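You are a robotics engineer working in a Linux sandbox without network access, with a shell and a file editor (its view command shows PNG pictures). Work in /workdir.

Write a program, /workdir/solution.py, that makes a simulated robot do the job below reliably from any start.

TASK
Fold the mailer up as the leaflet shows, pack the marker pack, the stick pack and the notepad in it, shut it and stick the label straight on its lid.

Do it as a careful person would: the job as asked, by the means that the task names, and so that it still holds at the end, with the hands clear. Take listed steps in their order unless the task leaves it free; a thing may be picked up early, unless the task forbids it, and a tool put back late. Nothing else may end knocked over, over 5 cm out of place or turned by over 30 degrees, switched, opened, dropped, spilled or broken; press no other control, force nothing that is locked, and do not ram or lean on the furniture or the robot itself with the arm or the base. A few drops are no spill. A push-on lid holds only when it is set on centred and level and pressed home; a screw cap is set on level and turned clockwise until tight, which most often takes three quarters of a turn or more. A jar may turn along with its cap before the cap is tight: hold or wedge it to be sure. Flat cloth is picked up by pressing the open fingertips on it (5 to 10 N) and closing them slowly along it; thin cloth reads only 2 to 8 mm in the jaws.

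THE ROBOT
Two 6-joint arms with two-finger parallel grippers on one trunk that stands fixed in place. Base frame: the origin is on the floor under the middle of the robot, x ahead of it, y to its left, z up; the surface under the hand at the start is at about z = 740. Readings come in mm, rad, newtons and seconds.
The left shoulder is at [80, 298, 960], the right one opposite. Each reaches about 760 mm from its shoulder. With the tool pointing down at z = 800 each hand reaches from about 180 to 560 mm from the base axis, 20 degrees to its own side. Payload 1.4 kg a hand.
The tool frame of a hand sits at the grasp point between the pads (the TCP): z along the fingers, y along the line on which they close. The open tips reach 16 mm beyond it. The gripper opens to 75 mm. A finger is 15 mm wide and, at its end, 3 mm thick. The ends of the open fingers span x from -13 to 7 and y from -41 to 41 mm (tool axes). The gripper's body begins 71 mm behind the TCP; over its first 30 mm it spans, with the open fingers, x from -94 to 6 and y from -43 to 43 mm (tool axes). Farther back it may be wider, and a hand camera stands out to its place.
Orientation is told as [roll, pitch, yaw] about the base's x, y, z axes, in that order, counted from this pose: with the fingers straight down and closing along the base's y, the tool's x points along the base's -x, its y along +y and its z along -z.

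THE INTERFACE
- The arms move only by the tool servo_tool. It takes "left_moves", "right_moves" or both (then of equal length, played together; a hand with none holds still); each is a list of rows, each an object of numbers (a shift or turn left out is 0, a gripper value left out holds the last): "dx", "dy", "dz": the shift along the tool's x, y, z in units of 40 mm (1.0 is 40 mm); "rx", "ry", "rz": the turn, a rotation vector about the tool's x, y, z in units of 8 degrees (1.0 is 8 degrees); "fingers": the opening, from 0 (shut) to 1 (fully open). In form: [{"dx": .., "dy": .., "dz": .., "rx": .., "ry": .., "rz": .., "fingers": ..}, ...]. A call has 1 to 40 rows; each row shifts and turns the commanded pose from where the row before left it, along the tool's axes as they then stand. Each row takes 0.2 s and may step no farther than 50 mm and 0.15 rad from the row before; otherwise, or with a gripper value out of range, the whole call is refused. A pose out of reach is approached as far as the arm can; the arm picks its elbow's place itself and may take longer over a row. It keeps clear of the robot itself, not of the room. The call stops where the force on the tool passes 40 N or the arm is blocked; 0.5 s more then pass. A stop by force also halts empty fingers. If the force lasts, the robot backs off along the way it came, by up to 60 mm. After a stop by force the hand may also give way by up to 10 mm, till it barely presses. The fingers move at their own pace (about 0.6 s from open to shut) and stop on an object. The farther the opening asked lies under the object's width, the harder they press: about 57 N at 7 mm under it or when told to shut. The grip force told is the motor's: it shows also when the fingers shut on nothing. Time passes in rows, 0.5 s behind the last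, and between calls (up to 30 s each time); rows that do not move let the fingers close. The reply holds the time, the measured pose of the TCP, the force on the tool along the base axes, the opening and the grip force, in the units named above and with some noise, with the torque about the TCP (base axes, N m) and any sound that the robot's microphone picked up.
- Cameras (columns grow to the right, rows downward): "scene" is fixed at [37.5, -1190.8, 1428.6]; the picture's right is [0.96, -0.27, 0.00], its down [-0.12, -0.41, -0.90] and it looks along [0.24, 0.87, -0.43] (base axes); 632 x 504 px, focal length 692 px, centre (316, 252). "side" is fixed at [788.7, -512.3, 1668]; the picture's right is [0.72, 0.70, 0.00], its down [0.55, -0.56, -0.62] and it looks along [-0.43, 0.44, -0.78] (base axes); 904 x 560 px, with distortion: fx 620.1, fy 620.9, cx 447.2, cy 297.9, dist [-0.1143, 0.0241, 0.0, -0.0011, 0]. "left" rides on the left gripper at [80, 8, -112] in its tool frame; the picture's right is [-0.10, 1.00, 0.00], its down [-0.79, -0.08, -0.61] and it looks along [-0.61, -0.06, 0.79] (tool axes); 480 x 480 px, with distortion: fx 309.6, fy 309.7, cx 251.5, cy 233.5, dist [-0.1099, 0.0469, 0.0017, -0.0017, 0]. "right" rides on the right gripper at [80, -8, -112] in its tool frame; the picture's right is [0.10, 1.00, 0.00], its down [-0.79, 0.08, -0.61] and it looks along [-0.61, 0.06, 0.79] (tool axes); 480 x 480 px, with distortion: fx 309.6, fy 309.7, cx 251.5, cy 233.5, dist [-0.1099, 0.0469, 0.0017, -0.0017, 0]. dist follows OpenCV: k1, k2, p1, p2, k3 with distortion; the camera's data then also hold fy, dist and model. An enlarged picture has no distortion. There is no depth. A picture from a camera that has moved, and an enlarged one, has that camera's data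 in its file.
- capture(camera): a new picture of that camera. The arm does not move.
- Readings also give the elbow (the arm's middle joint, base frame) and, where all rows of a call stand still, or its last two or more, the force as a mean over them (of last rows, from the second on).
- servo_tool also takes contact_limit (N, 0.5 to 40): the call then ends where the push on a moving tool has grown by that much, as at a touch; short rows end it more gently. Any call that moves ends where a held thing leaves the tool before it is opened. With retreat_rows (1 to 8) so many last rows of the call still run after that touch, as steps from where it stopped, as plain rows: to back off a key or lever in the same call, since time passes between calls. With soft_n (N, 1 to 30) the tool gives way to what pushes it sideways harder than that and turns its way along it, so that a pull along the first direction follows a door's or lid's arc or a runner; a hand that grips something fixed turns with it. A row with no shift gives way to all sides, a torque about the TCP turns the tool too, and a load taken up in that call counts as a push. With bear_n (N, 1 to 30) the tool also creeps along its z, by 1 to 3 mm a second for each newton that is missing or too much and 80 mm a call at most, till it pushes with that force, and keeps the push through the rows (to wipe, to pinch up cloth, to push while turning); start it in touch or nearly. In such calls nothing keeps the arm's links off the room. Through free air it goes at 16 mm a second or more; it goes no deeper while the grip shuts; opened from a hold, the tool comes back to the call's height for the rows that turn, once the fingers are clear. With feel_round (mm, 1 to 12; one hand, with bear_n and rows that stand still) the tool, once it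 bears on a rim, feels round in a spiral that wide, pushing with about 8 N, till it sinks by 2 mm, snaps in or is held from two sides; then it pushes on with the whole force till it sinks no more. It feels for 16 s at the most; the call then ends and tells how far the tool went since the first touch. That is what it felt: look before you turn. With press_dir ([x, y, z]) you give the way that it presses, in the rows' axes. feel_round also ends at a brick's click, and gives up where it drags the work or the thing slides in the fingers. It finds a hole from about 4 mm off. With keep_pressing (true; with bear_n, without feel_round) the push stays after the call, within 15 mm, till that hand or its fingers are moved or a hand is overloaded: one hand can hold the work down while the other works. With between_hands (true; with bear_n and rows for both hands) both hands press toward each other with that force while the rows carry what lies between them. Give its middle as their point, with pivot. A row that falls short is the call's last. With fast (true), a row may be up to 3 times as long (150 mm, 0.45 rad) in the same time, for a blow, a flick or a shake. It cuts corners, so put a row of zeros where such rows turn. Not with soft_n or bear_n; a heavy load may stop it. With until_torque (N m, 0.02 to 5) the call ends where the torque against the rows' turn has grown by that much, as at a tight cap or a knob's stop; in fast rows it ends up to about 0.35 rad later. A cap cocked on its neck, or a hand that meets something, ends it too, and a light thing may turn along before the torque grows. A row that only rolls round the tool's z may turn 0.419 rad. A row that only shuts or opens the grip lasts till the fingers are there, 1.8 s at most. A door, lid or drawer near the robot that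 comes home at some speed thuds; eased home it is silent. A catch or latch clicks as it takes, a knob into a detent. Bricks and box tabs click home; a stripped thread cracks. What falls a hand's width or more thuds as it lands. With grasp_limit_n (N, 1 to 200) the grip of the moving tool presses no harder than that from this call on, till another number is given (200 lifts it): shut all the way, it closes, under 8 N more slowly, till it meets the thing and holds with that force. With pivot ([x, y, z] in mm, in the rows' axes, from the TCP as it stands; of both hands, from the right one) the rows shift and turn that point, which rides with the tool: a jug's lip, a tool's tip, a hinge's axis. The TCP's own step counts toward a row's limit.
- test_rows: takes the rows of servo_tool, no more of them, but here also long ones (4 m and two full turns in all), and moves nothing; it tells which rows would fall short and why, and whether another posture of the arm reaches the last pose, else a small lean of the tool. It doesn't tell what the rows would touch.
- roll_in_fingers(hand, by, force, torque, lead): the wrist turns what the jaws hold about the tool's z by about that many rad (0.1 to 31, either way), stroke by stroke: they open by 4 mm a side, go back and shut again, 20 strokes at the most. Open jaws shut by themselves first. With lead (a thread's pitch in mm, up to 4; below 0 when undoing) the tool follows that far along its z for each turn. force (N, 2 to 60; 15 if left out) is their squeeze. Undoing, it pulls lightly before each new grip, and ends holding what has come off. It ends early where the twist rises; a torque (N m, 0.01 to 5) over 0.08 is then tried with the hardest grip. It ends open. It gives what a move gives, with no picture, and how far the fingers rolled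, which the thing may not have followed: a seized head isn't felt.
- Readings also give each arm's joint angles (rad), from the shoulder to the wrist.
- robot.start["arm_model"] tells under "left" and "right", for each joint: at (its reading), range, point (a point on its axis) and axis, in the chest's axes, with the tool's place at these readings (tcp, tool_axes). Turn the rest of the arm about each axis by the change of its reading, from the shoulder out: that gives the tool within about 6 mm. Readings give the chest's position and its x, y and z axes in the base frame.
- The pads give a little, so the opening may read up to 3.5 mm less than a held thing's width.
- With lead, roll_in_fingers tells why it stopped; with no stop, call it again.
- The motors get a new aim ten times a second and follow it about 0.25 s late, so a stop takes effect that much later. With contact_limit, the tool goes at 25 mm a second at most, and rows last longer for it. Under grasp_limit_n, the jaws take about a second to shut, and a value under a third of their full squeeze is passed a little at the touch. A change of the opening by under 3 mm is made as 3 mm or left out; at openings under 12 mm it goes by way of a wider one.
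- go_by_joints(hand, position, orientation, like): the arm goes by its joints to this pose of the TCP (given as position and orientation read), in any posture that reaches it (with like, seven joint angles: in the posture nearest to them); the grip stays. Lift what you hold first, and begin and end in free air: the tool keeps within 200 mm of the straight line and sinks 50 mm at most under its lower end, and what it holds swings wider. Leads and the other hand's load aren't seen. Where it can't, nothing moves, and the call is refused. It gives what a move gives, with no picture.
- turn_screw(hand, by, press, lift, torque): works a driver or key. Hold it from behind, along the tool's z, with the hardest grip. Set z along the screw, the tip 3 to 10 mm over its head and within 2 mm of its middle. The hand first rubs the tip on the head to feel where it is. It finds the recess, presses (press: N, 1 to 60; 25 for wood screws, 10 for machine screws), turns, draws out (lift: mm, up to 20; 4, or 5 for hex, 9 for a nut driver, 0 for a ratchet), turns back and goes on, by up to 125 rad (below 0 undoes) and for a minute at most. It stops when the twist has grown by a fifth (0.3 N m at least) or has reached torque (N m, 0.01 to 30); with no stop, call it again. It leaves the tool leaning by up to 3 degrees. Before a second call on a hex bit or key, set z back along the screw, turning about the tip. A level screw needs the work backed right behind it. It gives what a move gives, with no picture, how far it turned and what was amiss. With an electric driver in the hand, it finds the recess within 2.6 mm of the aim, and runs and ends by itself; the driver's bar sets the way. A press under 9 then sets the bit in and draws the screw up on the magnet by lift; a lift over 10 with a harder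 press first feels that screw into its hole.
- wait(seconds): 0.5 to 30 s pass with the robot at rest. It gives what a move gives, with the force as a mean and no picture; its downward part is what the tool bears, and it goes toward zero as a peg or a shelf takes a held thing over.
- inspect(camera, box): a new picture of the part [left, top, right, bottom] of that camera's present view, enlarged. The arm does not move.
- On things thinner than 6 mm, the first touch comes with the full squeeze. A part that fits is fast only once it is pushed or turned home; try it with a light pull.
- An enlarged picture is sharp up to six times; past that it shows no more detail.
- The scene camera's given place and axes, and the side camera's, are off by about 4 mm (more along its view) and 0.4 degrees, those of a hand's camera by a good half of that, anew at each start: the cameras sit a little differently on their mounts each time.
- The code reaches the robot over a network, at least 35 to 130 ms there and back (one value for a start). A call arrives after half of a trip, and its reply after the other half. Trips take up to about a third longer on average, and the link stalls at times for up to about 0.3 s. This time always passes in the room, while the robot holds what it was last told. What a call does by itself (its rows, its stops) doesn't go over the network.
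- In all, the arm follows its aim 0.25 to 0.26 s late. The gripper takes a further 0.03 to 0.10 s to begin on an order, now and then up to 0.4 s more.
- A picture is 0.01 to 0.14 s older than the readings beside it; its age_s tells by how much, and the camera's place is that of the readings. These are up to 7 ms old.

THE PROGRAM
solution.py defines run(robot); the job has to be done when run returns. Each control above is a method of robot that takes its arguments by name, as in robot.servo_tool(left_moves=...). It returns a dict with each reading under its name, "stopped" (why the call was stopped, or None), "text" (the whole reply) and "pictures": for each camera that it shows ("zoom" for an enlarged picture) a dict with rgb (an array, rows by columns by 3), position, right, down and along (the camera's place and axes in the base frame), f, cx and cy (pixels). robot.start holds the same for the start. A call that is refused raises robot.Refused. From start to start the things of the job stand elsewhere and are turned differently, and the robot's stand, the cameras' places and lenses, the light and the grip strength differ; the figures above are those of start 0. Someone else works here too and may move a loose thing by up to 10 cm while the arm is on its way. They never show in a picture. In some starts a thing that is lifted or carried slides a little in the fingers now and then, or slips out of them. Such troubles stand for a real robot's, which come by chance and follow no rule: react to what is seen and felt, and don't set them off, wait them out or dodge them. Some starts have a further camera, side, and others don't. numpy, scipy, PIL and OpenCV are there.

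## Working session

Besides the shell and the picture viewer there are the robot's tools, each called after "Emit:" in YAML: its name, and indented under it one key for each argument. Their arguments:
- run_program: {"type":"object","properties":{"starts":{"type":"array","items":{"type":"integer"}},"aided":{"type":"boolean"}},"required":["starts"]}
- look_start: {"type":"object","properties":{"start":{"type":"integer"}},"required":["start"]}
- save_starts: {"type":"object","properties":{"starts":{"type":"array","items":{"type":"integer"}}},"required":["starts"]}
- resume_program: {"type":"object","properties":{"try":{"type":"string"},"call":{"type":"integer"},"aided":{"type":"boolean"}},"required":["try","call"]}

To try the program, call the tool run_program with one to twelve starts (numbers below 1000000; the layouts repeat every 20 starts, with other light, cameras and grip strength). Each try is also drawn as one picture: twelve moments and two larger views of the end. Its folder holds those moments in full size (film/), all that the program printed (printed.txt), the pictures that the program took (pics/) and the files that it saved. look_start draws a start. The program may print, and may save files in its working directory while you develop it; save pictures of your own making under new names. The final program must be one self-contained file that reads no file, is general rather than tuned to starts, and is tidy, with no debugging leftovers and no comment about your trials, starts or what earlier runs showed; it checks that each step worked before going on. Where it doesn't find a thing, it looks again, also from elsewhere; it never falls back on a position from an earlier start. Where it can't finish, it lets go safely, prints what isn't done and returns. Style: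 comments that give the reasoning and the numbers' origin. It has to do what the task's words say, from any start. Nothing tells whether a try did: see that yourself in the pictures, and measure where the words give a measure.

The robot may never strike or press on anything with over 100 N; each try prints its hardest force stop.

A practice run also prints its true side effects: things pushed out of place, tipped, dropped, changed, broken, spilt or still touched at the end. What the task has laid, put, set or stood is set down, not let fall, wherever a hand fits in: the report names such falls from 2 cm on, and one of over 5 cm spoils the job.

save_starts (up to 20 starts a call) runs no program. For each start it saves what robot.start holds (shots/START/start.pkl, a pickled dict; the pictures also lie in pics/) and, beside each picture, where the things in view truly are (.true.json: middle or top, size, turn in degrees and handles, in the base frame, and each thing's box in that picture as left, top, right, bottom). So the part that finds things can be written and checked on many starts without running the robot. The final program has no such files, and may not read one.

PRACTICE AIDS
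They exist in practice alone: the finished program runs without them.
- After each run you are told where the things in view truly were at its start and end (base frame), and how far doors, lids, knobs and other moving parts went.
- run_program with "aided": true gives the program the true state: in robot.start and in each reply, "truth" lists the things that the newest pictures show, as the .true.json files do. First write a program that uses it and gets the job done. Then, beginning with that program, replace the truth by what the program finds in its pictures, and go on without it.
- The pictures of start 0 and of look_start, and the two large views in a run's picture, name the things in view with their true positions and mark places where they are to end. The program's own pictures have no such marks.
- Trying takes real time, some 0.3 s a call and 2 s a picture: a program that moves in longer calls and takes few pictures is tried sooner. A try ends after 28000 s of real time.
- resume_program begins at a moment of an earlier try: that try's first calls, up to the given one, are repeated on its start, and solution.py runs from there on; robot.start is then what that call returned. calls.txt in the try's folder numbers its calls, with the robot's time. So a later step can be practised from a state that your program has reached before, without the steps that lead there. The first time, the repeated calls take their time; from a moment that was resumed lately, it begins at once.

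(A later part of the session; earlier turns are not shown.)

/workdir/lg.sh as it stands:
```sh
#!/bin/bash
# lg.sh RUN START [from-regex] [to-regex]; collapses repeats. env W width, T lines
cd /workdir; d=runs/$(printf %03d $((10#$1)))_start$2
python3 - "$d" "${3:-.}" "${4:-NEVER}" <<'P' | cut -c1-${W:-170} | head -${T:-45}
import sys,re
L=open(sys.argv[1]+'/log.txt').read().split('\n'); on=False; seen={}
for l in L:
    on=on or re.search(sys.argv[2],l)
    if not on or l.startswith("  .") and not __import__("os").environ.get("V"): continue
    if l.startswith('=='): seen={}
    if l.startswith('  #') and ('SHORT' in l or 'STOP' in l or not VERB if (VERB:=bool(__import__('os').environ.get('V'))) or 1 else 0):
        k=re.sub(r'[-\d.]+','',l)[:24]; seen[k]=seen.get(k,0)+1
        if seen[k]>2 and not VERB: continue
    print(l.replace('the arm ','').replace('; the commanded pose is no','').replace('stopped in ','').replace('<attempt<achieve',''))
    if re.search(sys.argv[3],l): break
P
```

```bash
cd /workdir && cat src/j_label.py src/k_main.py
```

```text
# ------------------------------------------------------------------ the label

LID = 66.0                  # height of the shut lid's top
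LABEL_PLACE = 20.0          # the label's middle along the mailer's x, as the leaflet shows it
FREE_END = 71.0             # what is left of the label beyond the jaws
TAB = LABEL[1] / 3          # the end that juts out from the feeder bends up over this length


class Sheet:
    """The label in the jaws. Its frame lies in the gripped end, where that leaves the jaws; the
    rest droops."""

    def __init__(self, origin, axes, droop=7.0):
        self.origin, self.axes, self.droop = origin, axes, droop

    def moved(self, changes):
        x, y, yaw, droop = (changes.get(name, 0) for name in (*POSE, 'droop'))
        return Sheet(self.origin + self.axes @ vec(x, y, 0), self.axes @ turn(Z, yaw), self.droop + droop)

    def hulls(self):
        ends = self.axes @ turn(X, -self.droop) @ Y * FREE_END, self.axes @ Y * (FREE_END - LABEL[1])
        return [np.array([self.origin + x * self.axes[:, 0] + y for x in (-30, 30) for y in (0 * Z, end)]) for end in ends]

    def grip(self, swing, finger):
        """The shut jaws on this sheet, swung to one side in its plane, with one finger or the other on top."""
        return Aim(self.origin + self.axes @ vec(14 * sin(swing), -7 * abs(sin(swing)), 0),
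                   tool_axes(finger * self.axes[:, 2], self.axes @ vec(-sin(swing), cos(swing), 0)), -10)

    def takes(self, aim, to):
        """Where an aim that holds this sheet has to go to bring it to another's place."""
        rot = to.axes @ self.axes.T
        return aim.but(at=to.origin + rot @ (aim.at - self.origin), rot=rot @ aim.rot)


def picking(label, tilt, swing, finger):
    """The lower pad passes the label's end and lifts it on its arc till it lies flat on the pad. The
    label bends only about its short axis, so the pads stay parallel to that. The upper finger has
    to stay above the feeder, which limits how deep the lower one goes."""
    axes, gap = label.axes @ turn(X, -tilt), min(75, 28 / cos(tilt))
    held, deepest = LABEL[1] - FREE_END, min(18, gap * cos(tilt) - 5) / sin(tilt)

    def aim(angle, beyond):
        end = label.at(0, -TAB / 2 - TAB * cos(angle), FEEDER[2] + TAB * sin(angle))
        return Sheet(end + beyond * axes[:, 1], axes).grip(swing, finger).but(gap=gap, finger=-finger)

    arc = [aim(share * tilt, min(deepest, 18) * (1 - share) + held * share) for share in np.linspace(0, 1, 5)]
    start = arc[0].but(-6 * finger * arc[0].rot[:, 1])
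    return [start.but(-45 * start.rot[:, 2]), start, *arc]


def laying(box, tilt=42):
    """Places of the label: over the lid, then on an arc about its far end, which touches and sticks first."""
    def place(angle, rise=0):
        reach = np.interp(angle, (8, tilt), (FREE_END - 3, FREE_END - 1))
        return Sheet(box.at(LABEL_PLACE, LABEL[1] / 2 - reach * cos(angle), LID + rise + reach * sin(angle)), box.axes @ turn(X, -tilt))

    return [place(tilt + 7, 25), *[place(angle) for angle in np.linspace(tilt + 7, 7, 5)]]


class Labeller(Worker):
    side = 'right'

    def lay_aims(self, box, swing, finger):
        over, *_, down = (sheet.grip(swing, finger).but(gap=14) for sheet in laying(box))
        return [over, down, down.but(-35 * box.axes[:, 1] + 8 * Z)]

    def choose(self, box):
        """How to take the label, as (tilt, swing, finger): the first way that leaves room for taking
        it and for laying it on this mailer, else the one with the most."""
        room, best = self.room, (-np.inf, None)
        for tilt, swing, finger in itertools.product((45, 35, 55, 25, 65, 72, 80), (0, 15, -15, 30, -30), (-1, 1)):
            path = picking(self.eyes.label, tilt, swing, finger)
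            gap = room.clearance(self.side, [*path[:2], path[-1], path[-1].but(80 * Z)], [box], floor=best[0])
            if gap > best[0]:
                gap = min(gap, max(room.clearance(self.side, self.lay_aims(box, swing, finger), [box]), -100))
                best = max(best, (gap, (tilt, swing, finger)), key=lambda own: own[0])
            if gap > 4:
                break
        if best[1] is None:
            raise Unfinished('the label is out of reach')
        return best[1]

    def needs(self, place):
        """What gives, for a mailer near this place, the aims that must have room to lay the label."""
        shut = Mailer(*place, dict.fromkeys(PANELS, 90.0))
        _, swing, finger = self.choose(shut)
        return lambda box: self.lay_aims(box, swing, finger)

    def settle(self, aim):
        """Goes to an aim, and on by what the hand reads to be short of it. Gives that lead."""
        arm, lead = self.rig.arms[self.side], np.zeros(3)
        for _ in range(2):
            self.rig.go(self.side, aim.but(lead), step=8)
            self.rig.wait(0.5)
            lead = lead + np.clip(aim.at - arm.here(aim.finger).at, -6, 6)
        self.rig.go(self.side, aim.but(lead), step=8)
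        return lead

    def views_of(self, target, side, places):
        """Pictures from the first two of these (heading, slope) that a hand can take up."""
        views, other = [], self.rig.arms[OTHER[side]].sweep()
        for heading, slope in places:
            aims = [[view_aim(target, -SIGN[side] * heading, slope, far, roll)] for roll in (0, 30, -30) for far in (290, 340, 400)]
            if len(views) < 2:
                (aim,), space = self.room.best(side, aims, [self.box], other, enough=15, touching=0)
                views += [self.eyes.take_from(side, aim)] if space > 10 else []
        return views

    def views_from_above(self, target):
        self.room.travel(OTHER[self.side], self.room.park(OTHER[self.side]))
        return self.views_of(target, self.side, ((0, 75), (-40, 65), (40, 65), (0, 55), (-30, 48), (70, 65)))

    def on_feeder(self, within):
        """Looks for the label within so many mm of its last place."""
        place = self.eyes.label.at(0, 0, FEEDER[2])
        return self.eyes.find_label(self.views_from_above(place), np.linalg.norm((MAP - place)[..., :2], axis=-1) < within)

    def pick(self):
        """Takes the label off the feeder. Gives how it is gripped, as (swing, finger)."""
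        rig, room, eyes, side = self.rig, self.room, self.eyes, self.side
        way = self.choose(self.box)
        room.travel(side, picking(eyes.label, *way)[0], margin=10)
        rig.wait(1)
        # Seen from here, the label shows where it is for this very posture of the arm.
        label = snug(eyes.label, 'label', [eyes.take(side)], x=2, y=2, yaw=1)
        path = picking(label if np.hypot(label.x - eyes.label.x, label.y - eyes.label.y) < 12 else eyes.label, *way)
        lead = self.settle(path[0])
        path = [aim.but(lead) for aim in path]
        rig.go(side, path[1], step=8)
        rig.go(side, *path[2:], step=3)
        rig.go(side, path[-1].but(gap=14), step=3)
        rig.go(side, path[-1].but(gap=-10), grasp_limit_n=200)
        rig.wait(1)
        rig.go(side, *[path[-1].but(rise * Z, gap=-10) for rise in (15, 85)], step=6, carrying=True)
        return way[1:]

    def in_hand(self, swing, finger):
        """Gives the label in the jaws, the hand's place for that, and whether the other hand's pictures
        show it. Where they do not, it is taken to lie as it was gripped."""
        self.rig.wait(1)
        here, grip = self.rig.arms[self.side].here().but(gap=-10), Sheet(0 * Z, np.eye(3)).grip(swing, finger)
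        gripped = Sheet(here.at - here.rot @ grip.rot.T @ grip.at, here.rot @ grip.rot.T)
        views = self.views_of(gripped.hulls()[0].mean(0), OTHER[self.side], itertools.product((-110, -90, -130, -60, -30), (55, 72, 40)))
        sheet = snug(gripped, 'label', views, x=4, y=4, yaw=5, droop=6)
        corners, shares = sheet.hulls()[0], np.linspace(0.1, 0.9, 9)
        inside = corners[0] + shares[:, None, None] * (corners[1] - corners[0]) + shares[:, None] * (corners[2] - corners[0])
        seen = bool(views) and evidence(views, 'label', inside).mean() > -0.2 and np.linalg.norm(sheet.origin - gripped.origin) < 20
        return sheet if seen else gripped, here, seen

    def fetch(self):
        """Brings the label over the lid. Gives how it is gripped, where it is, and the hand's place for that."""
        arm, side = self.rig.arms[self.side], self.side
        if not self.on_feeder(160):
            raise Unfinished('the label is out of sight')
        for _ in range(3):
            way, gone = self.pick(), False
            for _ in range(2):
                over = laying(self.box)[0]
                grip = over.grip(*way)
                arm.load = np.array([[*(corner - grip.tcp) @ grip.rot, 12] for corner in over.hulls()[0]])
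                self.room.travel(side, grip, step=25, carrying=True)
                self.holding[side] = arm.aim
                self.look()
                sheet, grip, seen = self.in_hand(*way)
                if seen or gone:
                    self.room.travel(OTHER[side], self.room.park(OTHER[side], 0))
                    arm.load = arm.load[:0]
                    return way, sheet, grip
                del self.holding[side]
                gone = not self.on_feeder(25)
                if not gone:
                    break
            arm.load = arm.load[:0]
        raise Unfinished('could not take the label')

    def stick(self):
        rig, room, side, other = self.rig, self.room, self.side, OTHER[self.side]
        arm, (way, sheet, grip) = rig.arms[side], self.fetch()
        path = [sheet.takes(grip, place) for place in laying(self.box)]
        (press,), space = self.fingertip(other, [[self.box.at(x, y, LID)] for x, y in ((LABEL_PLACE, 10), (0, 25), (-60, 10))], path[-1:], -12 * Z)
        lead = self.settle(path[0])
        rig.go(side, *[aim.but(lead) for aim in path[1:]], step=6, carrying=True)
        # The jaws would drag the mailer along by the label's glue, so the other hand presses on it first.
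        self.holding[side] = arm.aim
        if space > 0 and room.travel(other, press.but(30 * Z)):
            self.press({other: press}, 12)
        aim = arm.aim.but(gap=0).seen_from(-way[1]).but(gap=14)
        rig.go(side, aim, step=8)
        rig.go(side, *[aim.but(-far * self.box.axes[:, 1] + far / 10 * Z) for far in (8, 16, 30, 45)], step=6)
        del self.holding[side]
        self.let_go(*list(self.holding))
        self.stand_clear()

    def on_lid(self):
        self.look()
        box = self.box
        views = self.views_from_above(box.at(0, 0, LID))
        label = find_block(views, 'label', LABEL, LID, Block(box.x, box.y, box.yaw, (207, 129, LID)).flat_gap(MAP) == 0)
        if not label:
            raise Unfinished('the label is not on the lid')
        return Block(label.x, label.y, box.yaw + wrap(2 * (label.yaw - box.yaw)) / 2, LABEL, LID)

    def check(self):
        """Looks the finished mailer over."""
        label = self.on_lid()
        off, askew = np.linalg.norm(label.at(0, 0) - self.box.at(LABEL_PLACE, 0)), abs(label.yaw - self.box.yaw)
        print(f'The label is {off:.0f} mm from its place and {askew:.0f} degrees askew.')
        self.look({'lid': 90})
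        if self.box.folds['lid'] < 84:
            raise Unfinished('the lid has come open')

    def smooth(self):
        """Presses the label down all along, with the open fingertips."""
        label, side = self.on_lid(), self.side
        across, ahead, _ = label.axes.T
        plans = [[Aim(label.at(0, y, LID), tool_axes(-across, leaning(ahead, pitch)), 36, push=-12 * Z) for y in (32, 0, -32)]
                 for pitch in (10, 20, 30, 40)]
        for aim in self.room.best(side, plans, [self.box], enough=10)[0]:
            self.room.travel(side, aim.but(20 * Z, push=0 * Z))
            self.press({side: aim.but(push=0 * Z)}, 12)
            self.rig.wait(1)
            self.let_go(side)


# -------------------------------------------------------------- the whole job

def job(*team):
    """The steps in the leaflet's order. Each of them can be taken up again from where it broke off."""
    folder, packer, closer, shutter, labeller = (kind(*team) for kind in (Folder, Packer, Closer, Shutter, Labeller))
    step = functools.partial
    return {
        'find the things': team[2].survey,
        'lay the blank out': packer.lay_out,
        'raise the front wall': folder.front_wall,
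        **{f'turn the {side} front ear in': step(folder.front_ear, sign) for sign, side in HAND.items()},
        **{f'turn the {side} back ear in': step(folder.back_ear, sign) for sign, side in HAND.items()},
        **{f'lift the {side} side flap': step(folder.side_flap, sign) for sign, side in HAND.items()},
        'raise the back wall and roll the side walls in': folder.walls,
        **{f'pack the {name}': step(packer.pack, name) for name in PACKS},
        **{f'fold the {side} wing': step(closer.wing, sign) for sign, side in HAND.items()},
        'shut the lid': lambda: shutter.tuck_in(labeller.needs(shutter.best_place)),
        'lay the label on the lid': labeller.stick,
        'press the label down': labeller.smooth,
        'check the mailer': labeller.check}


def see_through(step, worker, tries=3):
    """Where a step breaks off, the hands let go, the mailer is measured anew, and the step is taken up again."""
    for failed in range(tries):
        try:
            if failed and worker.box:
                worker.look({name: angle for name, angle in worker.box.folds.items() if angle % 90})
            step()
            return True
        except Exception as why:        # whatever it is, the hands have to let go safely
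            print('Broke off:', why)
            with contextlib.suppress(worker.rig.robot.Refused):
                worker.stand_clear()
    return False


def run(robot):
    rig = Rig(robot)
    room = Room(rig)
    team = rig, room, Eyes(rig, room)
    worker, steps = Worker(*team), job(*team)
    left = list(itertools.dropwhile(lambda name: see_through(steps[name], worker), steps))
    worker.stand_clear()
    print('Not done: ' + '; '.join(left) if left else 'The mailer is folded, packed, shut and labelled.')
```

```bash
cd /workdir && cat src/dev.py exp.py shutstat.py; python3 shutstat.py 122 | cut -c1-220 | head -60
```

```text
import pickle, os, sys, time, io, traceback
np.set_printoptions(precision=1, suppress=True, linewidth=200)
LOG = open('log.txt', 'w') if not globals().get('OFFLINE') else sys.stdout
def log(*a): print(*a, file=LOG); LOG.flush()
def I(v): return '(' + ','.join(str(int(round(x))) for x in v) + ')'
TRUE = {'front wall': 'front', 'back wall': 'back', 'lid': 'lid', 'tuck flap': 'flap'}
for w, m in (('left', '-'), ('right', '+')):
    TRUE.update({f'{w} front ear': 'front ear' + m, f'{w} back ear': 'back ear' + m, f'{w} outer wall': 'outer' + m,
                 f'{w} wall top': 'top' + m, f'{w} inner wall': 'inner' + m, f'{w} lid wing': 'wing' + m})
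class Spy:
    """wraps the robot: counts calls, follows the truth"""
    def __init__(s, robot):
        s.robot = robot; s.n = 0; s.start = robot.start; s.box = Mailer(0, 0, 0); s.Refused = robot.Refused; s.tilt = 0; s.things = {}
        s.note(robot.start)
    def note(s, r):
        for t in r.get('truth') or []:
            n = t['name']; s.things[n] = t
            if n == 'mailer': s.box.x, s.box.y, s.box.yaw, s.tilt = *t['centre'][:2], t['yaw'], t['tilt']
            elif 'now' in t: s.box.folds[TRUE.get(n[7:], n[7:])] = t['now']
    def state(s, b=None):
        b = b or s.box
        return f"[{b.x:.0f},{b.y:.0f},{b.yaw:.0f}{' t%d' % s.tilt if s.tilt and b is s.box else ''}] " + ' '.join(f"{k.replace(' ear', 'E')}={v:.0f}" for k, v in b.folds.items() if abs(v) > 1 and (abs(v - 90) > 4 or k in ('lid', 'flap', 'wing+', 'wing-') or b.folds['inner+'] + b.folds['inner-'] < 120))
    def __getattr__(s, name):
        if name.startswith('__'): raise AttributeError(name)
        def call(**kw):
            r = getattr(s.robot, name)(**kw); s.n += 1; s.note(r); return r
        return call
class Enough(BaseException): pass
class DevRig(Rig):
    verbose = False; prev = {}
    def changes(s):
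        b = s.robot.box; now = {'at': (round(b.x), round(b.y), round(b.yaw), s.robot.tilt), **{k: round(v) for k, v in b.folds.items()}}
        t = s.robot.things.get('label')
        if t: now['L'] = I((*t['centre'], t['yaw'], t['tilt'], *t['foot_top_z']))
        out = ' '.join(f"{k.replace(' ear', 'E')}={v}".replace(', ', ',') for k, v in now.items() if s.prev.get(k, 0) != v); s.prev = now
        return out
    def move(s, paths, *a_, **kw):
        last = {side: ([path] if isinstance(path, Aim) else path)[-1] for side, path in paths.items()}
        miss = max(s.arms[side].joints_for(a)[1] for side, a in last.items())
        ok = super().move(paths, *a_, **kw); b = s.room.box or s.robot.box; r = s.reply
        if s.verbose or not ok or miss > 1 or 'leant' in r['text']:
            g = arms_gap(*[a.sweep() for a in s.arms.values()]); here = {side: s.arms[side].here(a.finger).at for side, a in last.items()}
            txt = ' '.join(f"{side[0]}{I(b.local(here[side]))} e{I((here[side] - a.at) @ b.axes)} F{I(s.arms[side].force @ b.axes)} o{s.arms[side].gap:.0f}" for side, a in last.items())
            log(f"  {'.' if ok and miss <= 1 and 'leant' not in r['text'] and g > -8 else ''}#{s.robot.n} {sys._getframe(1).f_code.co_name if sys._getframe(1).f_code.co_name != 'go' else sys._getframe(2).f_code.co_name}", txt, f'HANDS{g:.0f}' if g < 0 else '', f'IK{miss:.0f}' if miss > 1 else '', s.words()[:90], '>', s.changes())
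        return ok
    limit = 1e9
    def take(s, r):
        if s.robot.n > s.limit: raise Enough
        if r.get('stopped'): log(f'  #{s.robot.n} STOP:', str(r['stopped'])[:100])
        for l in r['text'].split('\n'):
            if 'out of reach' in l: log(f'  #{s.robot.n} SHORT', l.replace('out of reach, approached as far as the arm can', '')[:130], '<'.join(f.name for f in traceback.extract_stack()[-7:-2][::-1] if f.name not in ('move', 'go')), {k[0]: I(np.degrees(a.chain.solve(*a.chain.pose(vec(*r[k + '_joint angles'])[MOVING]), vec(*r[k + '_joint angles'])[MOVING])[0])) for k, a in s.arms.items()})
        return super().take(r)
    def touch(s, side, aim, *a, **kw):
        v, s.verbose = s.verbose, False; out = super().touch(side, aim, *a, **kw); s.verbose = v
        log(f'  .#{s.robot.n} touch', side, None if out is None else round(out.at[2] - TABLE, 1))
        return out
    def words(s): return ' | '.join(l[:110] for l in s.reply['text'].split('\n') if not l.startswith(('left_', 'right_', 'chest', 'clock', 'left joints', 'right joints', 'stops so far', 'stopped')))
REC = []
_locate, _find_in_tray = locate, find_in_tray
class DevEyes(Eyes):
    tag = ''
    def take(s, name, *a, **k):
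        v = super().take(name, *a, **k); spy = s.rig.robot
        v.name, v.tag, v.n, v.truth, v.things, v.tilt = name, s.tag, spy.n, spy.box.but({}), dict(spy.things), spy.tilt; REC.append(v)
        return v
    def locate(s, boxes, loose, views):
        spy = s.rig.robot; t = spy.box.but({}); t0 = time.process_time()
        b, share = _locate(boxes, loose, views)
        LOOKS.append(dict(tag=s.tag, n=spy.n, box=boxes[0], boxes=boxes, expected={k: boxes[0].folds[k] for k in loose}, views=views, truth=t, tilt=spy.tilt, got=b))
        e = t.local(b.at(0, 0)); bad = [k for k in PANELS if abs(b.folds[k] - t.folds[k]) > 4 and k not in loose]
        log(f" #{spy.n} look{len(views)} [{t.x:.0f},{t.y:.0f},{t.yaw:.0f}{' t%d' % spy.tilt if spy.tilt else ''}] e{I(e[:2])}{wrap(b.yaw - t.yaw):+.1f} sh{share:.2f} " + ' '.join(f"{k.replace(' ear', 'E')}={t.folds[k]:.0f}{b.folds[k] - t.folds[k]:+.0f}" for k in [*loose, *bad]))
        return b, share
    def track(s, *a):
        try: super().track(*a)
        finally: slim()
    def see_in_tray(s, view, name, lift):
        t = s.rig.robot.things.get(name); b = s.rig.robot.box; view.tag = 'tray ' + name; view.box = s.room.box; f = _find_in_tray(s.room.box, view, name, lift)
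        log(f" #{s.rig.robot.n} {name} in tray", t and f"true {I(b.local(vec(*t['centre'])))} turn {wrap(2 * (t['yaw'] - b.yaw)) / 2:.0f} tilt {t['tilt']}", 'seen', f and f"{I(s.room.box.local(f.at(0, 0))[:2])} {f.yaw - s.room.box.yaw:.0f}")
        return f
    def seek_pack(s, name, *a, **k):
        f = super().seek_pack(name, *a, **k); t = s.rig.robot.things.get(name)
        if not f: log(f' #{s.rig.robot.n} {name} NOT FOUND')
        elif t: log(f" #{s.rig.robot.n} {name} seen {I((f.x, f.y, f.yaw))} err {I((f.x - t['centre'][0], f.y - t['centre'][1], wrap(2 * (f.yaw - t['yaw'])) / 2))} z{t['centre'][2] - 740:.0f} t{t['tilt']}")
        return f
LOOKS = []
def slim():
    for v in REC:
        if isinstance(v.rgb, np.ndarray):
            vars(v).pop('layers', None); v.maps = {}; v.rgb, v.hidden = Png(v.rgb), Png(v.hidden)
def finish(rig, room, eyes):
    Worker(rig, room, eyes).stand_clear()
    for n in eyes.fixed: eyes.take(n, room.box.at(0, 0, 60), 170)
    spy = rig.robot; t = spy.things['label']; log('LABEL', I(spy.box.local(vec(*t['centre']))), 'turn', wrap(t['yaw'] - spy.box.yaw), 'tilt', t['tilt'], t['foot_top_z'], spy.state())
STEPS = 'survey lay front fe- fe+ be- be+ sf- sf+ walls marker stick notepad w- w+ shut label smooth check end'.split()
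def after(name, last=None): return STEPS[STEPS.index(name) + 1:last and STEPS.index(last) + 1]
def drive(robot, steps, source=None):
    t0 = time.time(); spy = Spy(robot)
    if source:
        rig, room, eyes, old = fetch(source, robot); rig.robot = spy; vars(spy).update(n=old.n, box=old.box, things=old.things); spy.note(robot.start)
        if not hasattr(room, 'tabs'): room.tabs = {s: 2 * (room.box.folds[named('top', s)] > 70) for s in HAND}
    else:
        rig = DevRig(spy); room = rig.room = Room(rig); eyes = DevEyes(rig, room)
    globals().update(locate=eyes.locate, find_in_tray=lambda box, *a: eyes.see_in_tray(*a))
    rig.verbose = True; globals()['print'] = lambda *a, _p=__builtins__['print'] if isinstance(__builtins__, dict) else __builtins__.print, **k: _p(*a, **k) if k else log('!!', *a, *[traceback.format_exc()[-700:] for e in a if isinstance(e, Exception) and not isinstance(e, Unfinished)])
    fns = dict(zip(STEPS, [*job(rig, room, eyes).values(), lambda: finish(rig, room, eyes)])); worker = Worker(rig, room, eyes)
    try:
        for name in steps:
            eyes.tag = name if isinstance(name, str) else 'x'
            if not see_through(fns[name] if isinstance(name, str) else lambda: name(rig, room, eyes), worker): log('UNFINISHED', name); break
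            log(f'== {eyes.tag} done, call {spy.n}, {time.time() - t0:.0f}s real, cpu {time.process_time():.0f}, clock {rig.reply["clock"]:.0f}')
            slim(); store('cp_' + eyes.tag, (rig, room, eyes, spy), robot)
    except Enough: log('ENOUGH')
    except Exception:
        log('CRASH', traceback.format_exc()[-900:])
    finally:
        store('looks', LOOKS, robot); store('rec', [v for v in REC if v.tag != 'survey' and not any(v in l['views'] for l in LOOKS)], robot)
View.__getstate__ = lambda s: {**{k: v for k, v in vars(s).items() if k not in ('layers', 'card_map')}, 'maps': {}}
class Png:
    def __init__(s, a): s.data = cv2.imencode('.png', a)[1].tobytes()
    def __reduce__(s): return Decode, (s.data,)
class Saver(pickle.Pickler):
    def persistent_id(s, o):
        if isinstance(o, type) and globals().get(o.__name__) is o: return o.__name__
        if o is s.robot or o is getattr(s.robot, 'Refused', s): return '@robot' if o is s.robot else '@refused'
    def reducer_override(s, o):
        if isinstance(o, np.ndarray) and o.dtype == np.uint8 and o.size > 1e5: return Decode, (Png(o).data,)
        return NotImplemented
class Decode:
    def __new__(cls, data): return cv2.imdecode(np.frombuffer(data, np.uint8), -1)
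class Loader(pickle.Unpickler):
    def persistent_load(s, n): return s.robot if n == '@robot' else getattr(s.robot, 'Refused', None) if n == '@refused' else globals()[n]
def store(name, obj, robot):
    with open(name + '.pkl', 'wb') as f: p = Saver(f); p.robot = robot; p.dump(obj)
def fetch(path, robot=NotImplemented):
    u = Loader(open('/workdir/runs/' + path + '.pkl', 'rb')); u.robot = robot; return u.load()
def run(robot):
    drive(robot, STEPS)
import re,glob,sys,numpy as np
for f in sorted(sum([glob.glob(f'runs/{n}_*/log.txt') for n in sys.argv[1:]],[])):
    st={}; seq=[]; on=False
    for l in open(f):
        if '== shut' in l: break
        m=re.search(r'> (.*)',l)
        if m:
            for k,v in re.findall(r'(lid|flap|at)=(\S+)',m[1]): st[k]=eval(v)
        if re.search(r"#\d+ (shut|lower) r",l):
            e=re.search(r'e\(([-\d,]+)\)',l)[1]
            seq.append((st.get('lid',0),st.get('flap',0),st.get('at'),e))
    if not seq: continue
    s=[x for x in seq if 12<x[0]<76]
    if not s: continue
    lid=[x[0] for x in s]; fl=[x[1] for x in s]
    a0,a1=s[0][2],s[-1][2]
    print(f[5:17],f'@62:{np.interp(62,lid,fl):.0f} max{max(fl)} slid({a1[0]-a0[0]},{a1[1]-a0[1]},{a1[2]-a0[2]})',' '.join(f'{x[0]}/{x[1]}' for x in s))
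    print('      ',' '.join(f'({x[3]})' for x in s if x[0]>17))
122_start122 @62:107 max120 slid(0,0,0) 17/118 24/119 30/120 38/117 49/113 62/107 75/102
       (-4,5,5) (-4,6,5) (-4,4,5) (-3,-1,2) (-2,-7,-4) (-2,-12,-10)
122_start142 @62:106 max114 slid(0,0,0) 15/112 20/114 27/114 35/114 46/111 56/108 68/103 75/101
       (-5,2,5) (-5,2,5) (-4,0,5) (-4,-4,1) (-3,-9,-2) (-3,-13,-6) (-2,-13,-7)
122_start158 @62:110 max122 slid(0,0,0) 14/120 18/122 25/121 34/120 44/116 55/113 68/108
       (-5,4,1) (-4,4,2) (-4,3,1) (-3,-2,-1) (-2,-7,-4) (-1,-12,-9)
122_start160 @62:108 max118 slid(0,0,0) 14/115 19/117 25/118 34/117 43/115 56/110 67/106
       (-1,2,5) (-1,3,6) (0,1,5) (0,-2,3) (1,-8,-3) (2,-13,-5)
122_start161 @62:109 max116 slid(0,0,0) 14/113 18/113 25/115 32/116 40/116 50/114 63/109
       (-4,3,8) (-3,3,7) (-3,3,7) (-2,2,6) (-1,-3,3) (-1,-8,-3)
122_start163 @62:107 max119 slid(0,0,0) 13/116 17/118 24/119 31/118 41/116 51/112 64/106
       (-3,7,6) (-3,6,5) (-3,3,4) (-2,-2,1) (-1,-7,-4)
122_start164 @62:112 max121 slid(0,0,0) 15/118 19/119 26/120 32/121 41/119 53/114 64/111 75/107
       (-3,2,2) (-3,3,1) (-3,4,2) (-2,1,1) (-1,-4,-3) (0,-8,-6) (1,-12,-10)
122_start165 @62:109 max119 slid(0,0,0) 14/115 19/117 26/119 33/118 42/117 51/114 63/109 75/104
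       (-4,3,4) (-3,4,3) (-3,3,3) (-2,1,2) (-2,-2,0) (-1,-8,-4) (-1,-12,-10)
122_start166 @62:110 max117 slid(0,0,0) 13/116 18/116 25/117 33/117 43/116 54/113 65/109
       (-3,3,5) (-3,3,5) (-2,2,3) (-2,-2,1) (-1,-6,-2) (0,-11,-6)
122_start167 @62:108 max116 slid(0,0,0) 14/116 18/116 26/116 34/116 44/114 56/110 66/106
       (-4,4,5) (-3,4,4) (-3,3,3) (-2,-1,1) (-2,-5,-3) (0,-10,-6)
122_start168 @62:108 max115 slid(0,0,0) 15/115 19/115 27/114 35/115 44/114 56/110 67/106 75/104
       (-4,3,6) (-4,1,5) (-3,0,3) (-3,-3,2) (-2,-9,-3) (-1,-13,-6) (-1,-13,-8)
122_start174 @62:64 max84 slid(-3,-30,13) 17/77 35/83 40/83 51/84 59/84 66/84 72/82 17/65 38/64 44/64 52/64 58/64 65/64 73/64 17/65 38/64 44/64 51/64 58/64 65/64 73/64 14/65 20/65 42/64 45/64 52/64 60/64 67/64 74/64 19/6
       (-9,-9,4) (-8,-9,4) (-7,-16,0) (-7,-18,-3) (-4,-15,-6) (-2,-13,-9) (-5,1,1) (-5,2,1) (-2,2,-2) (0,2,-1) (1,2,-2) (2,-1,-3) (-4,1,-1) (-3,2,-1) (-1,2,-2) (1,3,-1) (1,3,-3) (2,1,-4) (-5,-8,4) (-6,-4,-2) (-6,1,0) (-2
```

```bash
cd /workdir && V=1 T=40 W=200 ./lg.sh 122 174 "== w\+ done"; echo; V=1 T=36 W=200 ./lg.sh 122 168 "== w\+ done" "== shut"
```

```text
== w+ done, call 764, 1939s real, cpu 161, clock 1420
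  .#765 travel l(-80,-62,78) e(0,2,2) F(0,-3,2) o26    > 
  .#766 pinch l(-47,-66,46) e(-1,-2,0) F(-1,0,2) o26    > 
  .#767 pinch l(-46,-63,46) e(0,1,0) F(-1,-4,0) o3    > at=(431,34,-89,0)
  .#769 bear l(-47,-63,45) e(-1,1,-1) F(-1,-3,9) o3    > at=(432,34,-89,0)
  .#770 bear l(-47,-64,45) e(-1,1,-2) F(2,4,3) o3    > at=(431,35,-88,0)
  .#771 bear l(-49,-64,44) e(-3,0,-2) F(0,0,10) o3    > 
  .#772 travel r(96,-23,234) e(-1,3,-1) F(2,-4,-2) o58    > 
 #776 look3 [431,35,-88] e(-1,1)-0.4 sh0.88 lid=-0+0 inner+=86+4
  .#777 travel r(47,55,258) e(1,5,0) F(3,-6,-2) o46    > 
  .#778 pinch r(24,70,222) e(-1,5,0) F(3,-4,-2) o46    > 
  .#779 pinch r(24,67,220) e(-1,2,-1) F(0,2,3) o2    > at=(432,35,-88,0) lid=-2 flap=24
  .#782 fold_flap r(23,109,177) e(-2,1,6) F(1,-7,4) o2    > at=(434,37,-87,0) front=89 lid=-26 flap=115
  .#784 fold_flap r(23,5,192) e(-2,1,2) F(-2,3,0) o2    > front=90 lid=12 flap=70
  .#786 fold_flap r(23,31,194) e(-2,2,0) F(4,-3,3) o2    > at=(434,36,-88,0) front=89 lid=1 flap=82
  .#787 withdraw r(23,32,194) e(-2,2,0) F(1,-1,2) o46    > flap=64
  .#788 withdraw r(48,-8,200) e(2,2,1) F(-2,2,-2) o46    > 
  .#789 withdraw l(-47,-65,45) e(-1,1,-2) F(-1,-1,1) o26    > 
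  .#790 withdraw l(-77,-63,79) e(2,3,2) F(1,0,-2) o26    > 
  .#791 travel l(-143,-50,273) e(-2,0,2) F(1,0,-2) o26    > top+=93
  .#794 travel r(137,-55,271) e(0,3,1) F(1,-4,-2) o46    > 
 #798 look4 [434,36,-88] e(-2,1)+0.3 sh0.85 flap=64-1 lid=1+1 inner+=86+4
  .#799 travel l(-98,-30,93) e(0,0,0) F(-1,1,2) o0    > back=91
  .#800 press l(-95,-32,70) e(3,-2,5) F(-2,-1,4) o0    > at=(434,35,-88,0)
  .#801 press l(-99,-31,68) e(-1,-1,0) F(1,1,5) o0    > at=(435,35,-88,0)
  .#802 press l(-98,-31,67) e(1,-1,2) F(-1,0,15) o0    > 
  .#803 travel r(96,-29,234) e(0,1,0) F(3,-3,-2) o46    > 
 #807 look3 [435,35,-88] e(-2,0)+0.3 sh0.90 lid=1+1 inner+=86+4
  .#808 travel r(18,78,234) e(-2,3,0) F(1,-4,-2) o46    > 
  .#809 shut r(18,69,207) e(-2,4,1) F(0,0,3) o46    > lid=10 flap=70
  .#810 shut r(16,63,194) e(-4,-2,5) F(3,-6,6) o46    > lid=17 flap=77
  .#811 shut r(11,28,167) e(-9,-9,4) F(-2,2,7) o46    > lid=35 flap=83
  .#812 lower r(12,18,159) e(-8,-9,4) F(-3,2,5) o46    > lid=40
  .#813 lower r(13,5,142) e(-7,-16,0) F(-2,-2,2) o43    > at=(437,35,-87,0) lid=51 flap=84
  .#814 lower r(13,-4,130) e(-7,-18,-3) F(-2,-1,2) o43    > lid=59
  .#815 lower r(16,-6,119) e(-4,-15,-6) F(-2,1,2) o43    > at=(441,35,-85,0) front=90 lid=66
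  .#816 lower r(18,-10,108) e(-2,-13,-9) F(-3,0,1) o43    > at=(443,35,-84,0) lid=72 flap=82
  .#817 lower r(20,-14,101) e(0,-12,-7) F(-2,1,0) o43    > lid=77
  .#818 lower r(21,-19,89) e(1,-13,-11) F(1,-4,5) o43    > front=91 lid=82 flap=76
  .#819 let_go l(-99,-29,100) e(0,2,3) F(0,0,-2) o0    > at=(454,37,-82,0) lid=78

== w+ done, call 819, 2004s real, cpu 175, clock 1529
  .#820 travel r(383,-93,189) e(2,1,-1) F(1,3,1) o58    > 
  .#821 travel l(-92,-67,82) e(-4,-3,-1) F(1,3,-1) o26    > 
  .#822 pinch l(-66,-70,45) e(-4,-5,-2) F(0,0,1) o26    > 
  .#823 pinch l(-65,-66,43) e(-3,-2,-3) F(-1,-4,1) o3    > at=(391,50,-91,0)
  .#825 lead_to l(-3,-44,43) e(-3,-3,-3) F(0,1,2) o3    > at=(426,6,-76,0)
  .#826 withdraw l(-66,-65,42) e(-4,0,-4) F(-1,0,2) o26    > at=(427,6,-76,0)
  .#827 withdraw l(-91,-67,80) e(-3,-2,-4) F(2,2,-3) o26    > 
  .#828 travel l(-111,-31,168) e(-2,0,-3) F(-3,-3,0) o26    > 
  .#831 travel r(81,-80,171) e(0,-1,0) F(1,-3,0) o58    > 
 #835 look4 [427,6,-76] e(-1,1)+0.1 sh0.87 
  .#836 travel r(295,-219,189) e(1,-4,-1) F(0,-2,-2) o58    > 
  .#837 travel l(-84,-68,72) e(-5,-4,-5) F(0,0,2) o26    > 
  .#838 pinch l(-50,-66,43) e(-4,-1,-3) F(-2,-2,2) o26    > 
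  .#839 pinch l(-47,-63,44) e(-1,2,-2) F(1,1,2) o3    > at=(429,7,-76,0)
  .#841 bear l(-47,-63,44) e(-1,2,-3) F(1,2,-1) o3    > at=(429,7,-75,0)
  .#842 bear l(-48,-63,43) e(-2,2,-3) F(-2,0,13) o3    > 
  .#843 bear l(-50,-64,43) e(-4,1,-5) F(3,2,4) o3    > at=(429,8,-75,0)
  .#844 travel r(79,-47,233) e(-2,0,-2) F(0,-4,-1) o58    > 
 #848 look3 [429,8,-75] e(-1,0)-0.3 sh0.90 lid=-0-0
  .#849 travel r(45,51,258) e(-1,0,0) F(0,-6,-4) o46    > at=(428,8,-75,0)
  .#850 pinch r(25,62,220) e(0,-3,-1) F(0,1,0) o46    > 
  .#851 pinch r(25,62,218) e(0,-3,-3) F(0,2,4) o2    > at=(429,9,-75,0) lid=-1 flap=22
  .#854 fold_flap r(26,106,176) e(1,-1,6) F(2,-5,4) o2    > at=(430,10,-75,0) lid=-25 flap=116
  .#856 fold_flap r(26,3,193) e(1,-1,2) F(-2,3,0) o2    > at=(430,10,-75,1) lid=13 flap=69
  .#858 fold_flap r(25,29,194) e(0,-1,0) F(1,-2,2) o2    > at=(429,10,-75,0) lid=2 flap=81
  .#859 withdraw r(24,30,192) e(-1,0,-3) F(2,-3,3) o46    > flap=65
  .#860 withdraw r(46,-11,196) e(0,-2,-2) F(-2,2,-3) o46    > 
  .#861 withdraw l(-50,-64,44) e(-5,2,-3) F(2,2,-2) o26    > 
  .#862 withdraw l(-81,-67,73) e(-3,-2,-4) F(3,2,-1) o26    > 
  .#863 travel l(-155,-14,267) e(-1,3,-4) F(-2,-3,-1) o26    > 
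  .#867 travel r(114,-88,270) e(1,-1,0) F(0,-3,-3) o46    > 
 #871 look4 [429,10,-75] e(0,1)+0.2 sh0.84 flap=65-0 lid=2+1
  .#872 travel l(-101,-32,90) e(-3,-2,-3) F(0,0,2) o0    > back=91
  .#873 press l(-99,-33,67) e(-1,-3,2) F(-2,0,5) o0    > at=(431,7,-74,0)
  .#874 press l(-104,-33,64) e(-5,-3,-4) F(0,1,8) o0    > Traceback (most recent call last):
  File "<stdin>", line 10, in <module>
BrokenPipeError: [Errno 32] Broken pipe
```

```bash
cd /workdir && for s in 168 142 160 161 164; do echo "--- $s"; grep -E "#[0-9]+ (shut|lower) r" -B1 runs/122_start$s/log.txt | head -6 | cut -c1-150; done; sed -n 1,140p src/a_geo.py
```

```text
--- 168
  .#881 travel r(20,70,232) e(0,-2,-1) F(-1,-6,-2) o46    > 
  .#882 shut r(19,60,205) e(-1,-2,-1) F(0,0,3) o46    > lid=8 flap=80
  .#883 shut r(19,60,189) e(-1,-4,0) F(0,-6,2) o46    > lid=10 flap=104
  .#884 shut r(16,36,166) e(-4,1,3) F(0,4,4) o43    > lid=15 flap=115
  .#885 lower r(16,30,161) e(-4,3,6) F(0,4,6) o44    > lid=19
  .#886 lower r(16,19,152) e(-4,1,5) F(-1,4,5) o44    > lid=27 flap=114
--- 142
  .#786 travel r(19,70,234) e(-1,-3,0) F(0,-6,-2) o46    > 
  .#787 shut r(19,60,206) e(-1,-2,0) F(0,0,4) o46    > lid=9 flap=79
  .#788 shut r(19,59,190) e(-1,-4,1) F(1,-6,3) o46    > lid=11 flap=102
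  .#789 shut r(16,37,167) e(-4,2,5) F(1,4,4) o46    > lid=15 flap=112
  .#790 lower r(15,29,160) e(-5,2,5) F(1,-1,2) o43    > lid=20 flap=114
  .#791 lower r(15,20,153) e(-5,2,5) F(1,4,4) o43    > lid=27
--- 160
  .#867 travel r(24,69,233) e(4,-2,-1) F(0,-5,-2) o43    > 
  .#868 shut r(23,57,205) e(3,-5,-2) F(1,0,4) o43    > lid=9 flap=81
  .#869 shut r(22,57,188) e(2,-5,0) F(1,-6,2) o43    > lid=8 flap=107
  .#870 shut r(19,36,168) e(-1,1,5) F(0,5,5) o44    > lid=14 flap=115
  .#871 lower r(19,30,160) e(-1,2,5) F(1,3,5) o44    > lid=19 flap=117
  .#872 lower r(19,21,153) e(-1,3,6) F(1,4,6) o44    > lid=25 flap=118
--- 161
  .#905 travel r(19,70,235) e(-1,-1,2) F(0,6,2) o43    > 
  .#906 shut r(19,64,209) e(-1,2,3) F(-1,0,4) o43    > lid=8 flap=74
  .#907 shut r(19,59,192) e(-1,-4,3) F(1,-7,4) o43    > lid=11 flap=100
  .#908 shut r(17,37,169) e(-3,2,7) F(1,5,4) o44    > lid=14 flap=113
  .#909 lower r(16,30,163) e(-4,3,8) F(1,4,5) o44    > lid=18
  .#910 lower r(17,21,154) e(-3,3,7) F(1,3,5) o44    > lid=25 flap=115
--- 164
  .#961 travel r(20,72,228) e(0,-2,-6) F(0,-6,-2) o46    > 
  .#962 shut r(19,63,201) e(-1,0,-5) F(1,-5,4) o46    > lid=10 flap=84
  .#963 shut r(19,57,184) e(-1,-6,-5) F(1,-6,3) o46    > lid=8 flap=108
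  .#964 shut r(17,35,162) e(-3,0,0) F(1,2,2) o44    > lid=15 flap=118 wing-=95
  .#965 lower r(17,30,157) e(-3,2,2) F(0,4,2) o44    > lid=19 flap=119 top+=93
  .#966 lower r(17,21,149) e(-3,3,1) F(0,3,5) o44    > lid=26 flap=120
"""Folds a mailer, packs it, shuts it and labels it, with two soft arms and cameras that give no depth.

The flat blank is a known shape, so it first serves as the target on which arms and cameras are calibrated.
From then on a model of the mailer (its place and the angle of each crease) is fitted to new pictures after
every step, and the hands' ways are laid out in the mailer's frame. Lengths are in mm, forces in newtons, and
angles in degrees, except those of the joints.
"""
import contextlib
import copy
import functools
import itertools
import re

import cv2
import numpy as np
from scipy import ndimage
from scipy.spatial.distance import cdist
from scipy.spatial.transform import Rotation

X, Y, Z = np.eye(3)
TABLE = 740.0                          # height of the table top
DOWN = np.diag([-1.0, 1.0, -1.0])      # tool axes at roll = pitch = yaw = 0
OTHER = {'left': 'right', 'right': 'left'}
POSE = ('x', 'y', 'yaw')


class Unfinished(Exception):
    """The job cannot go on; the text tells why."""


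def vec(*values):
    return np.array(values, float)


def unit(v):
    return v / np.linalg.norm(v)


def cos(degrees):
    return np.cos(np.radians(degrees))


def sin(degrees):
    return np.sin(np.radians(degrees))


def turn(axis, degrees=None):
    """Rotation matrix about an axis, or of a rotation vector in rad."""
    axis = np.asarray(axis, float)
    return cv2.Rodrigues(axis if degrees is None else unit(axis) * np.radians(degrees))[0]


def turn_vector(rotation):
    return Rotation.from_matrix(rotation).as_rotvec()


def wrap(degrees):
    return (degrees + 180) % 360 - 180


def climb(worth, start, steps, halvings):
    """Goes from the start to ever better values, by steps along one axis that are halved at each top."""
    best, steps = (worth(start), start), np.diag(np.array(steps, float))
    for _ in range(halvings + 1):
        for _ in range(12):
            top = max(((worth(best[1] + step), best[1] + step) for step in (*steps, *-steps)), key=lambda own: own[0])
            if top[0] <= best[0]:
                break
            best = top
        steps /= 2
    return best[1]


# ---------------------------------------------------------------- the mailer

CARD = 3.0      # thickness; the creases turn about the middle of the card


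def _both_halves(half):
    return half + [(-x, y) for x, y in half[::-1]]


def _panels():
    """The flat blank as measured in pictures from above: name -> (parent, point on the crease,
    crease axis, outline). The origin is the middle of the base, y points to the lid, and a
    positive angle lifts a panel off the table. A trailing + or - tells the side in x."""
    panels = {
        'base': (None, None, None, _both_halves([(103.4, -64.5), (103.4, 64)])),
        'front': ('base', (0, -64.5), -X, _both_halves([(100.5, -64.5), (100.5, -128.8)])),
        'back': ('base', (0, 64), X, _both_halves([(100.5, 64), (100.5, 129)])),
        'lid': ('back', (0, 129), X, _both_halves([(92.5, 129), (92.5, 253.8)])),
        'flap': ('lid', (0, 253.8), X, _both_halves(
            [(87.7, 253.8), (87.7, 293), (84.3, 302.6), (77.4, 309.8), (68, 313.2)]))}
    ear = [(100.5, 67.2), (157, 67.2), (160.5, 71), (160.5, 111.5), (135, 125.2), (100.5, 127.5)]
    sides = {
        'front ear': ('front', ear[0][0], [(x, -y) for x, y in ear]),
        'back ear': ('back', ear[0][0], ear),
        'outer': ('base', 103.4, [(103.4, -65.6), (169, -65.6), (169, 65.6), (103.4, 65.6)]),
        'top': ('outer', 169, [(169, -62), (175.6, -62), (175.6, 62), (169, 62)]),
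        'inner': ('top', 175.6, [(175.6, -62), (238.7, -59.5), (238.7, 59.5), (175.6, 62)]),
        'wing': ('lid', 92.5, [(92.5, 131), (103, 133.6), (117.2, 141.8), (131, 156.8),
                               (140.5, 170.7), (148.4, 185), (148.3, 228), (92.5, 247.5)])}
    for sign, mark in ((1, '+'), (-1, '-')):
        for name, (parent, crease, outline) in sides.items():
            panels[name + mark] = (parent + mark if parent in sides else parent, (sign * crease, 0),
                                   -sign * Y, [(sign * x, y) for x, y in outline])
    return panels


PANELS = _panels()
BLANK = [panel[3] for panel in PANELS.values()]


def named(part, side):
    return part + ('+' if side > 0 else '-')


class Mailer:
    """Where the mailer stands and how far each crease is folded, in degrees."""

    worked = ()         # panels that the fingers are meant to touch

    def __init__(self, x, y, yaw, folds=None):
        self.x, self.y, self.yaw = x, y, yaw
        self.folds = dict.fromkeys(PANELS, 0.0) | (folds or {})

    def but(self, folds):
        return Mailer(self.x, self.y, self.yaw, self.folds | folds)

    def without(self, *panels):
        box = self.but({})
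        box.worked = panels
        return box

    @property
    def axes(self):
        return turn(Z, self.yaw)

    def at(self, x, y, z=0.0):
        """A point of the mailer's frame (z from the table up) in the base frame."""
```

```bash
cd /workdir && sed -n '/^def shut_paths/,/^def flap_edge/p' src_116/e_paths.py; sed -n '/def shut(self)/,/def press_home/p' src_116/i_lid.py; sed -n '/^def shut_paths/,/^def flap_edge/p' src_119/e_paths.py
```

```text
def shut_paths(box, more=0):
    """The right jaws straddle the ridge between lid and flap: the far fingertip pushes the lid down
    while the near one keeps the flap turned in past the 103 degrees at which it clears the
    front wall, by so many `more`. The flap's spring would squeeze the tray out of the jaws, so the far
    tip moves toward the hinge early on, where it bears harder. Once the flap is in, the near finger
    swings out and the far one goes on alone."""
    (across, ahead, _), plans = box.axes.T, []
    for slant, x in ((42, 20), (30, 20)):
        def axes(lean):
            return turn(across, lean) @ tool_axes(-ahead, leaning(-across, slant))

        def aim(lid, lean, gap):
            crease, flap = Crease(box.but({'lid': lid}), 'flap', x), np.interp(lid, (22, 42), (111, 114 + more))
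            near = crease.at(flap, (gap * cos(lid - lean) - CARD) / sin(flap)) + CARD / 2 * crease.radial(flap - 90)
            return Aim(near, axes(lean), gap, 1, -2.5 * sin(lid) * Z).seen_from(-1)

        ridge, ahead_by = Crease(box, 'flap', x), max(box.folds['lid'] - 2, 0)
        path = [Aim(ridge.at(0, rise) - 6 * ridge.up, axes(lean + ahead_by), 46, -1, -push * Z)
                for rise, lean, push in ((45, 16, 0), (15, 12, 1), (-3, 8, 2))]
        for lid, lean, gap in ((17, 5, 46), (22, -2, 50), (29, -7, 57), (42, 7, 57), (54, 20, 57), (64, 29, 57)):
            late = max(0, min(ahead_by + 17, 54) - lid)     # a lid that hangs forward is taken where it is
            path.append(aim(lid + late, lean + late, gap))
        path += [Aim(box.at(x, y, z), axes(lean), opening, -1, -5 * Z - 1.5 * ahead)
                 for y, z, lean, opening in ((-4, 94, 20, 57), (-7, 85, 8, 75), (-10, 68, 5, 75))]
        plans.append(path)
    return plans


def flap_edge(box, x=0):
    def shut(self):
        """A flap that lands on the front wall keeps the hand 18 mm too high. The lid is then let up
        again, and brought down with the flap turned in further."""
        rig, side = self.rig, self.side
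        paths = [self.beside_holder(side, shut_paths(self.box, more), self.box.without('flap', 'lid'), 4) for more in (0, 5, 10)]
        too_high = lambda aim, by: rig.arms[side].here(-1).at[2] > aim.at[2] + by
        self.reach(side, paths[0][0])
        for aim in paths[0][1:4]:
            rig.go(side, aim, step=12)
        if too_high(paths[0][3], 18):
            self.withdraw(side, 46, 70)
            self.withdraw(OTHER[side], 26, 70)
            return self.look({'lid': 10, 'flap': 65})
        self.withdraw(OTHER[side], 26, 70)
        rig.go(side, paths[0][4], step=12)
        for path in paths:
            for aim in path[5:10]:
                rig.go(side, aim, step=12)
            if not too_high(path[9], 10):
                break
            rig.go(side, *path[8:5:-1], step=12)
        else:
            self.withdraw(side, 70, 70)
            return self.look({'lid': 25, 'flap': 65})
        self.press_home(path[10:])

    def press_home(self, path):
def shut_paths(box, more=0):
    """The right jaws straddle the ridge between lid and flap: the far fingertip pushes the lid down
    while the near one keeps the flap turned in past the 103 degrees at which it clears the
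    front wall, by so many `more`. The flap's spring would squeeze the tray out of the jaws, so the far
    tip moves toward the hinge early on, where it bears harder. Once the flap is in, the near finger
    swings out and the far one goes on alone."""
    (across, ahead, _), plans = box.axes.T, []
    for slant, x in ((42, 20), (30, 20)):
        def axes(lean):
            return turn(across, lean) @ tool_axes(-ahead, leaning(-across, slant))

        def aim(lid, lean, gap):
            crease, flap = Crease(box.but({'lid': lid}), 'flap', x), np.interp(lid, (22, 42), (111, 114 + more))
            near = crease.at(flap, (gap * cos(lid - lean) - CARD) / sin(flap)) + CARD / 2 * crease.radial(flap - 90)
            return Aim(near, axes(lean), gap, 1, -2.5 * sin(lid) * Z).seen_from(-1)

        ridge, ahead_by = Crease(box, 'flap', x), max(box.folds['lid'] - 2, 0)
        path = [Aim(ridge.at(0, rise) - 6 * ridge.up, axes(lean + ahead_by), 46, -1, -push * Z)
                for rise, lean, push in ((45, 16, 0), (15, 12, 1), (-3, 8, 2))]
        for lid, lean, gap in ((17, 5, 46), (22, -2, 50), (29, -7, 57), (42, 7, 57), (54, 20, 57), (64, 29, 57)):
            late = max(0, min(ahead_by + 17, 54) - lid)     # a lid that hangs forward is taken where it is
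            path.append(aim(lid + late, lean + late, gap))
        path += [Aim(box.at(x, y, z), axes(lean), opening, -1, -5 * Z - 1.5 * ahead)
                 for y, z, lean, opening in ((-4, 94, 20, 57), (-7, 85, 8, 75), (-10, 68, 5, 75))]
        plans.append(path)
    return plans


def flap_edge(box, x=0):
```

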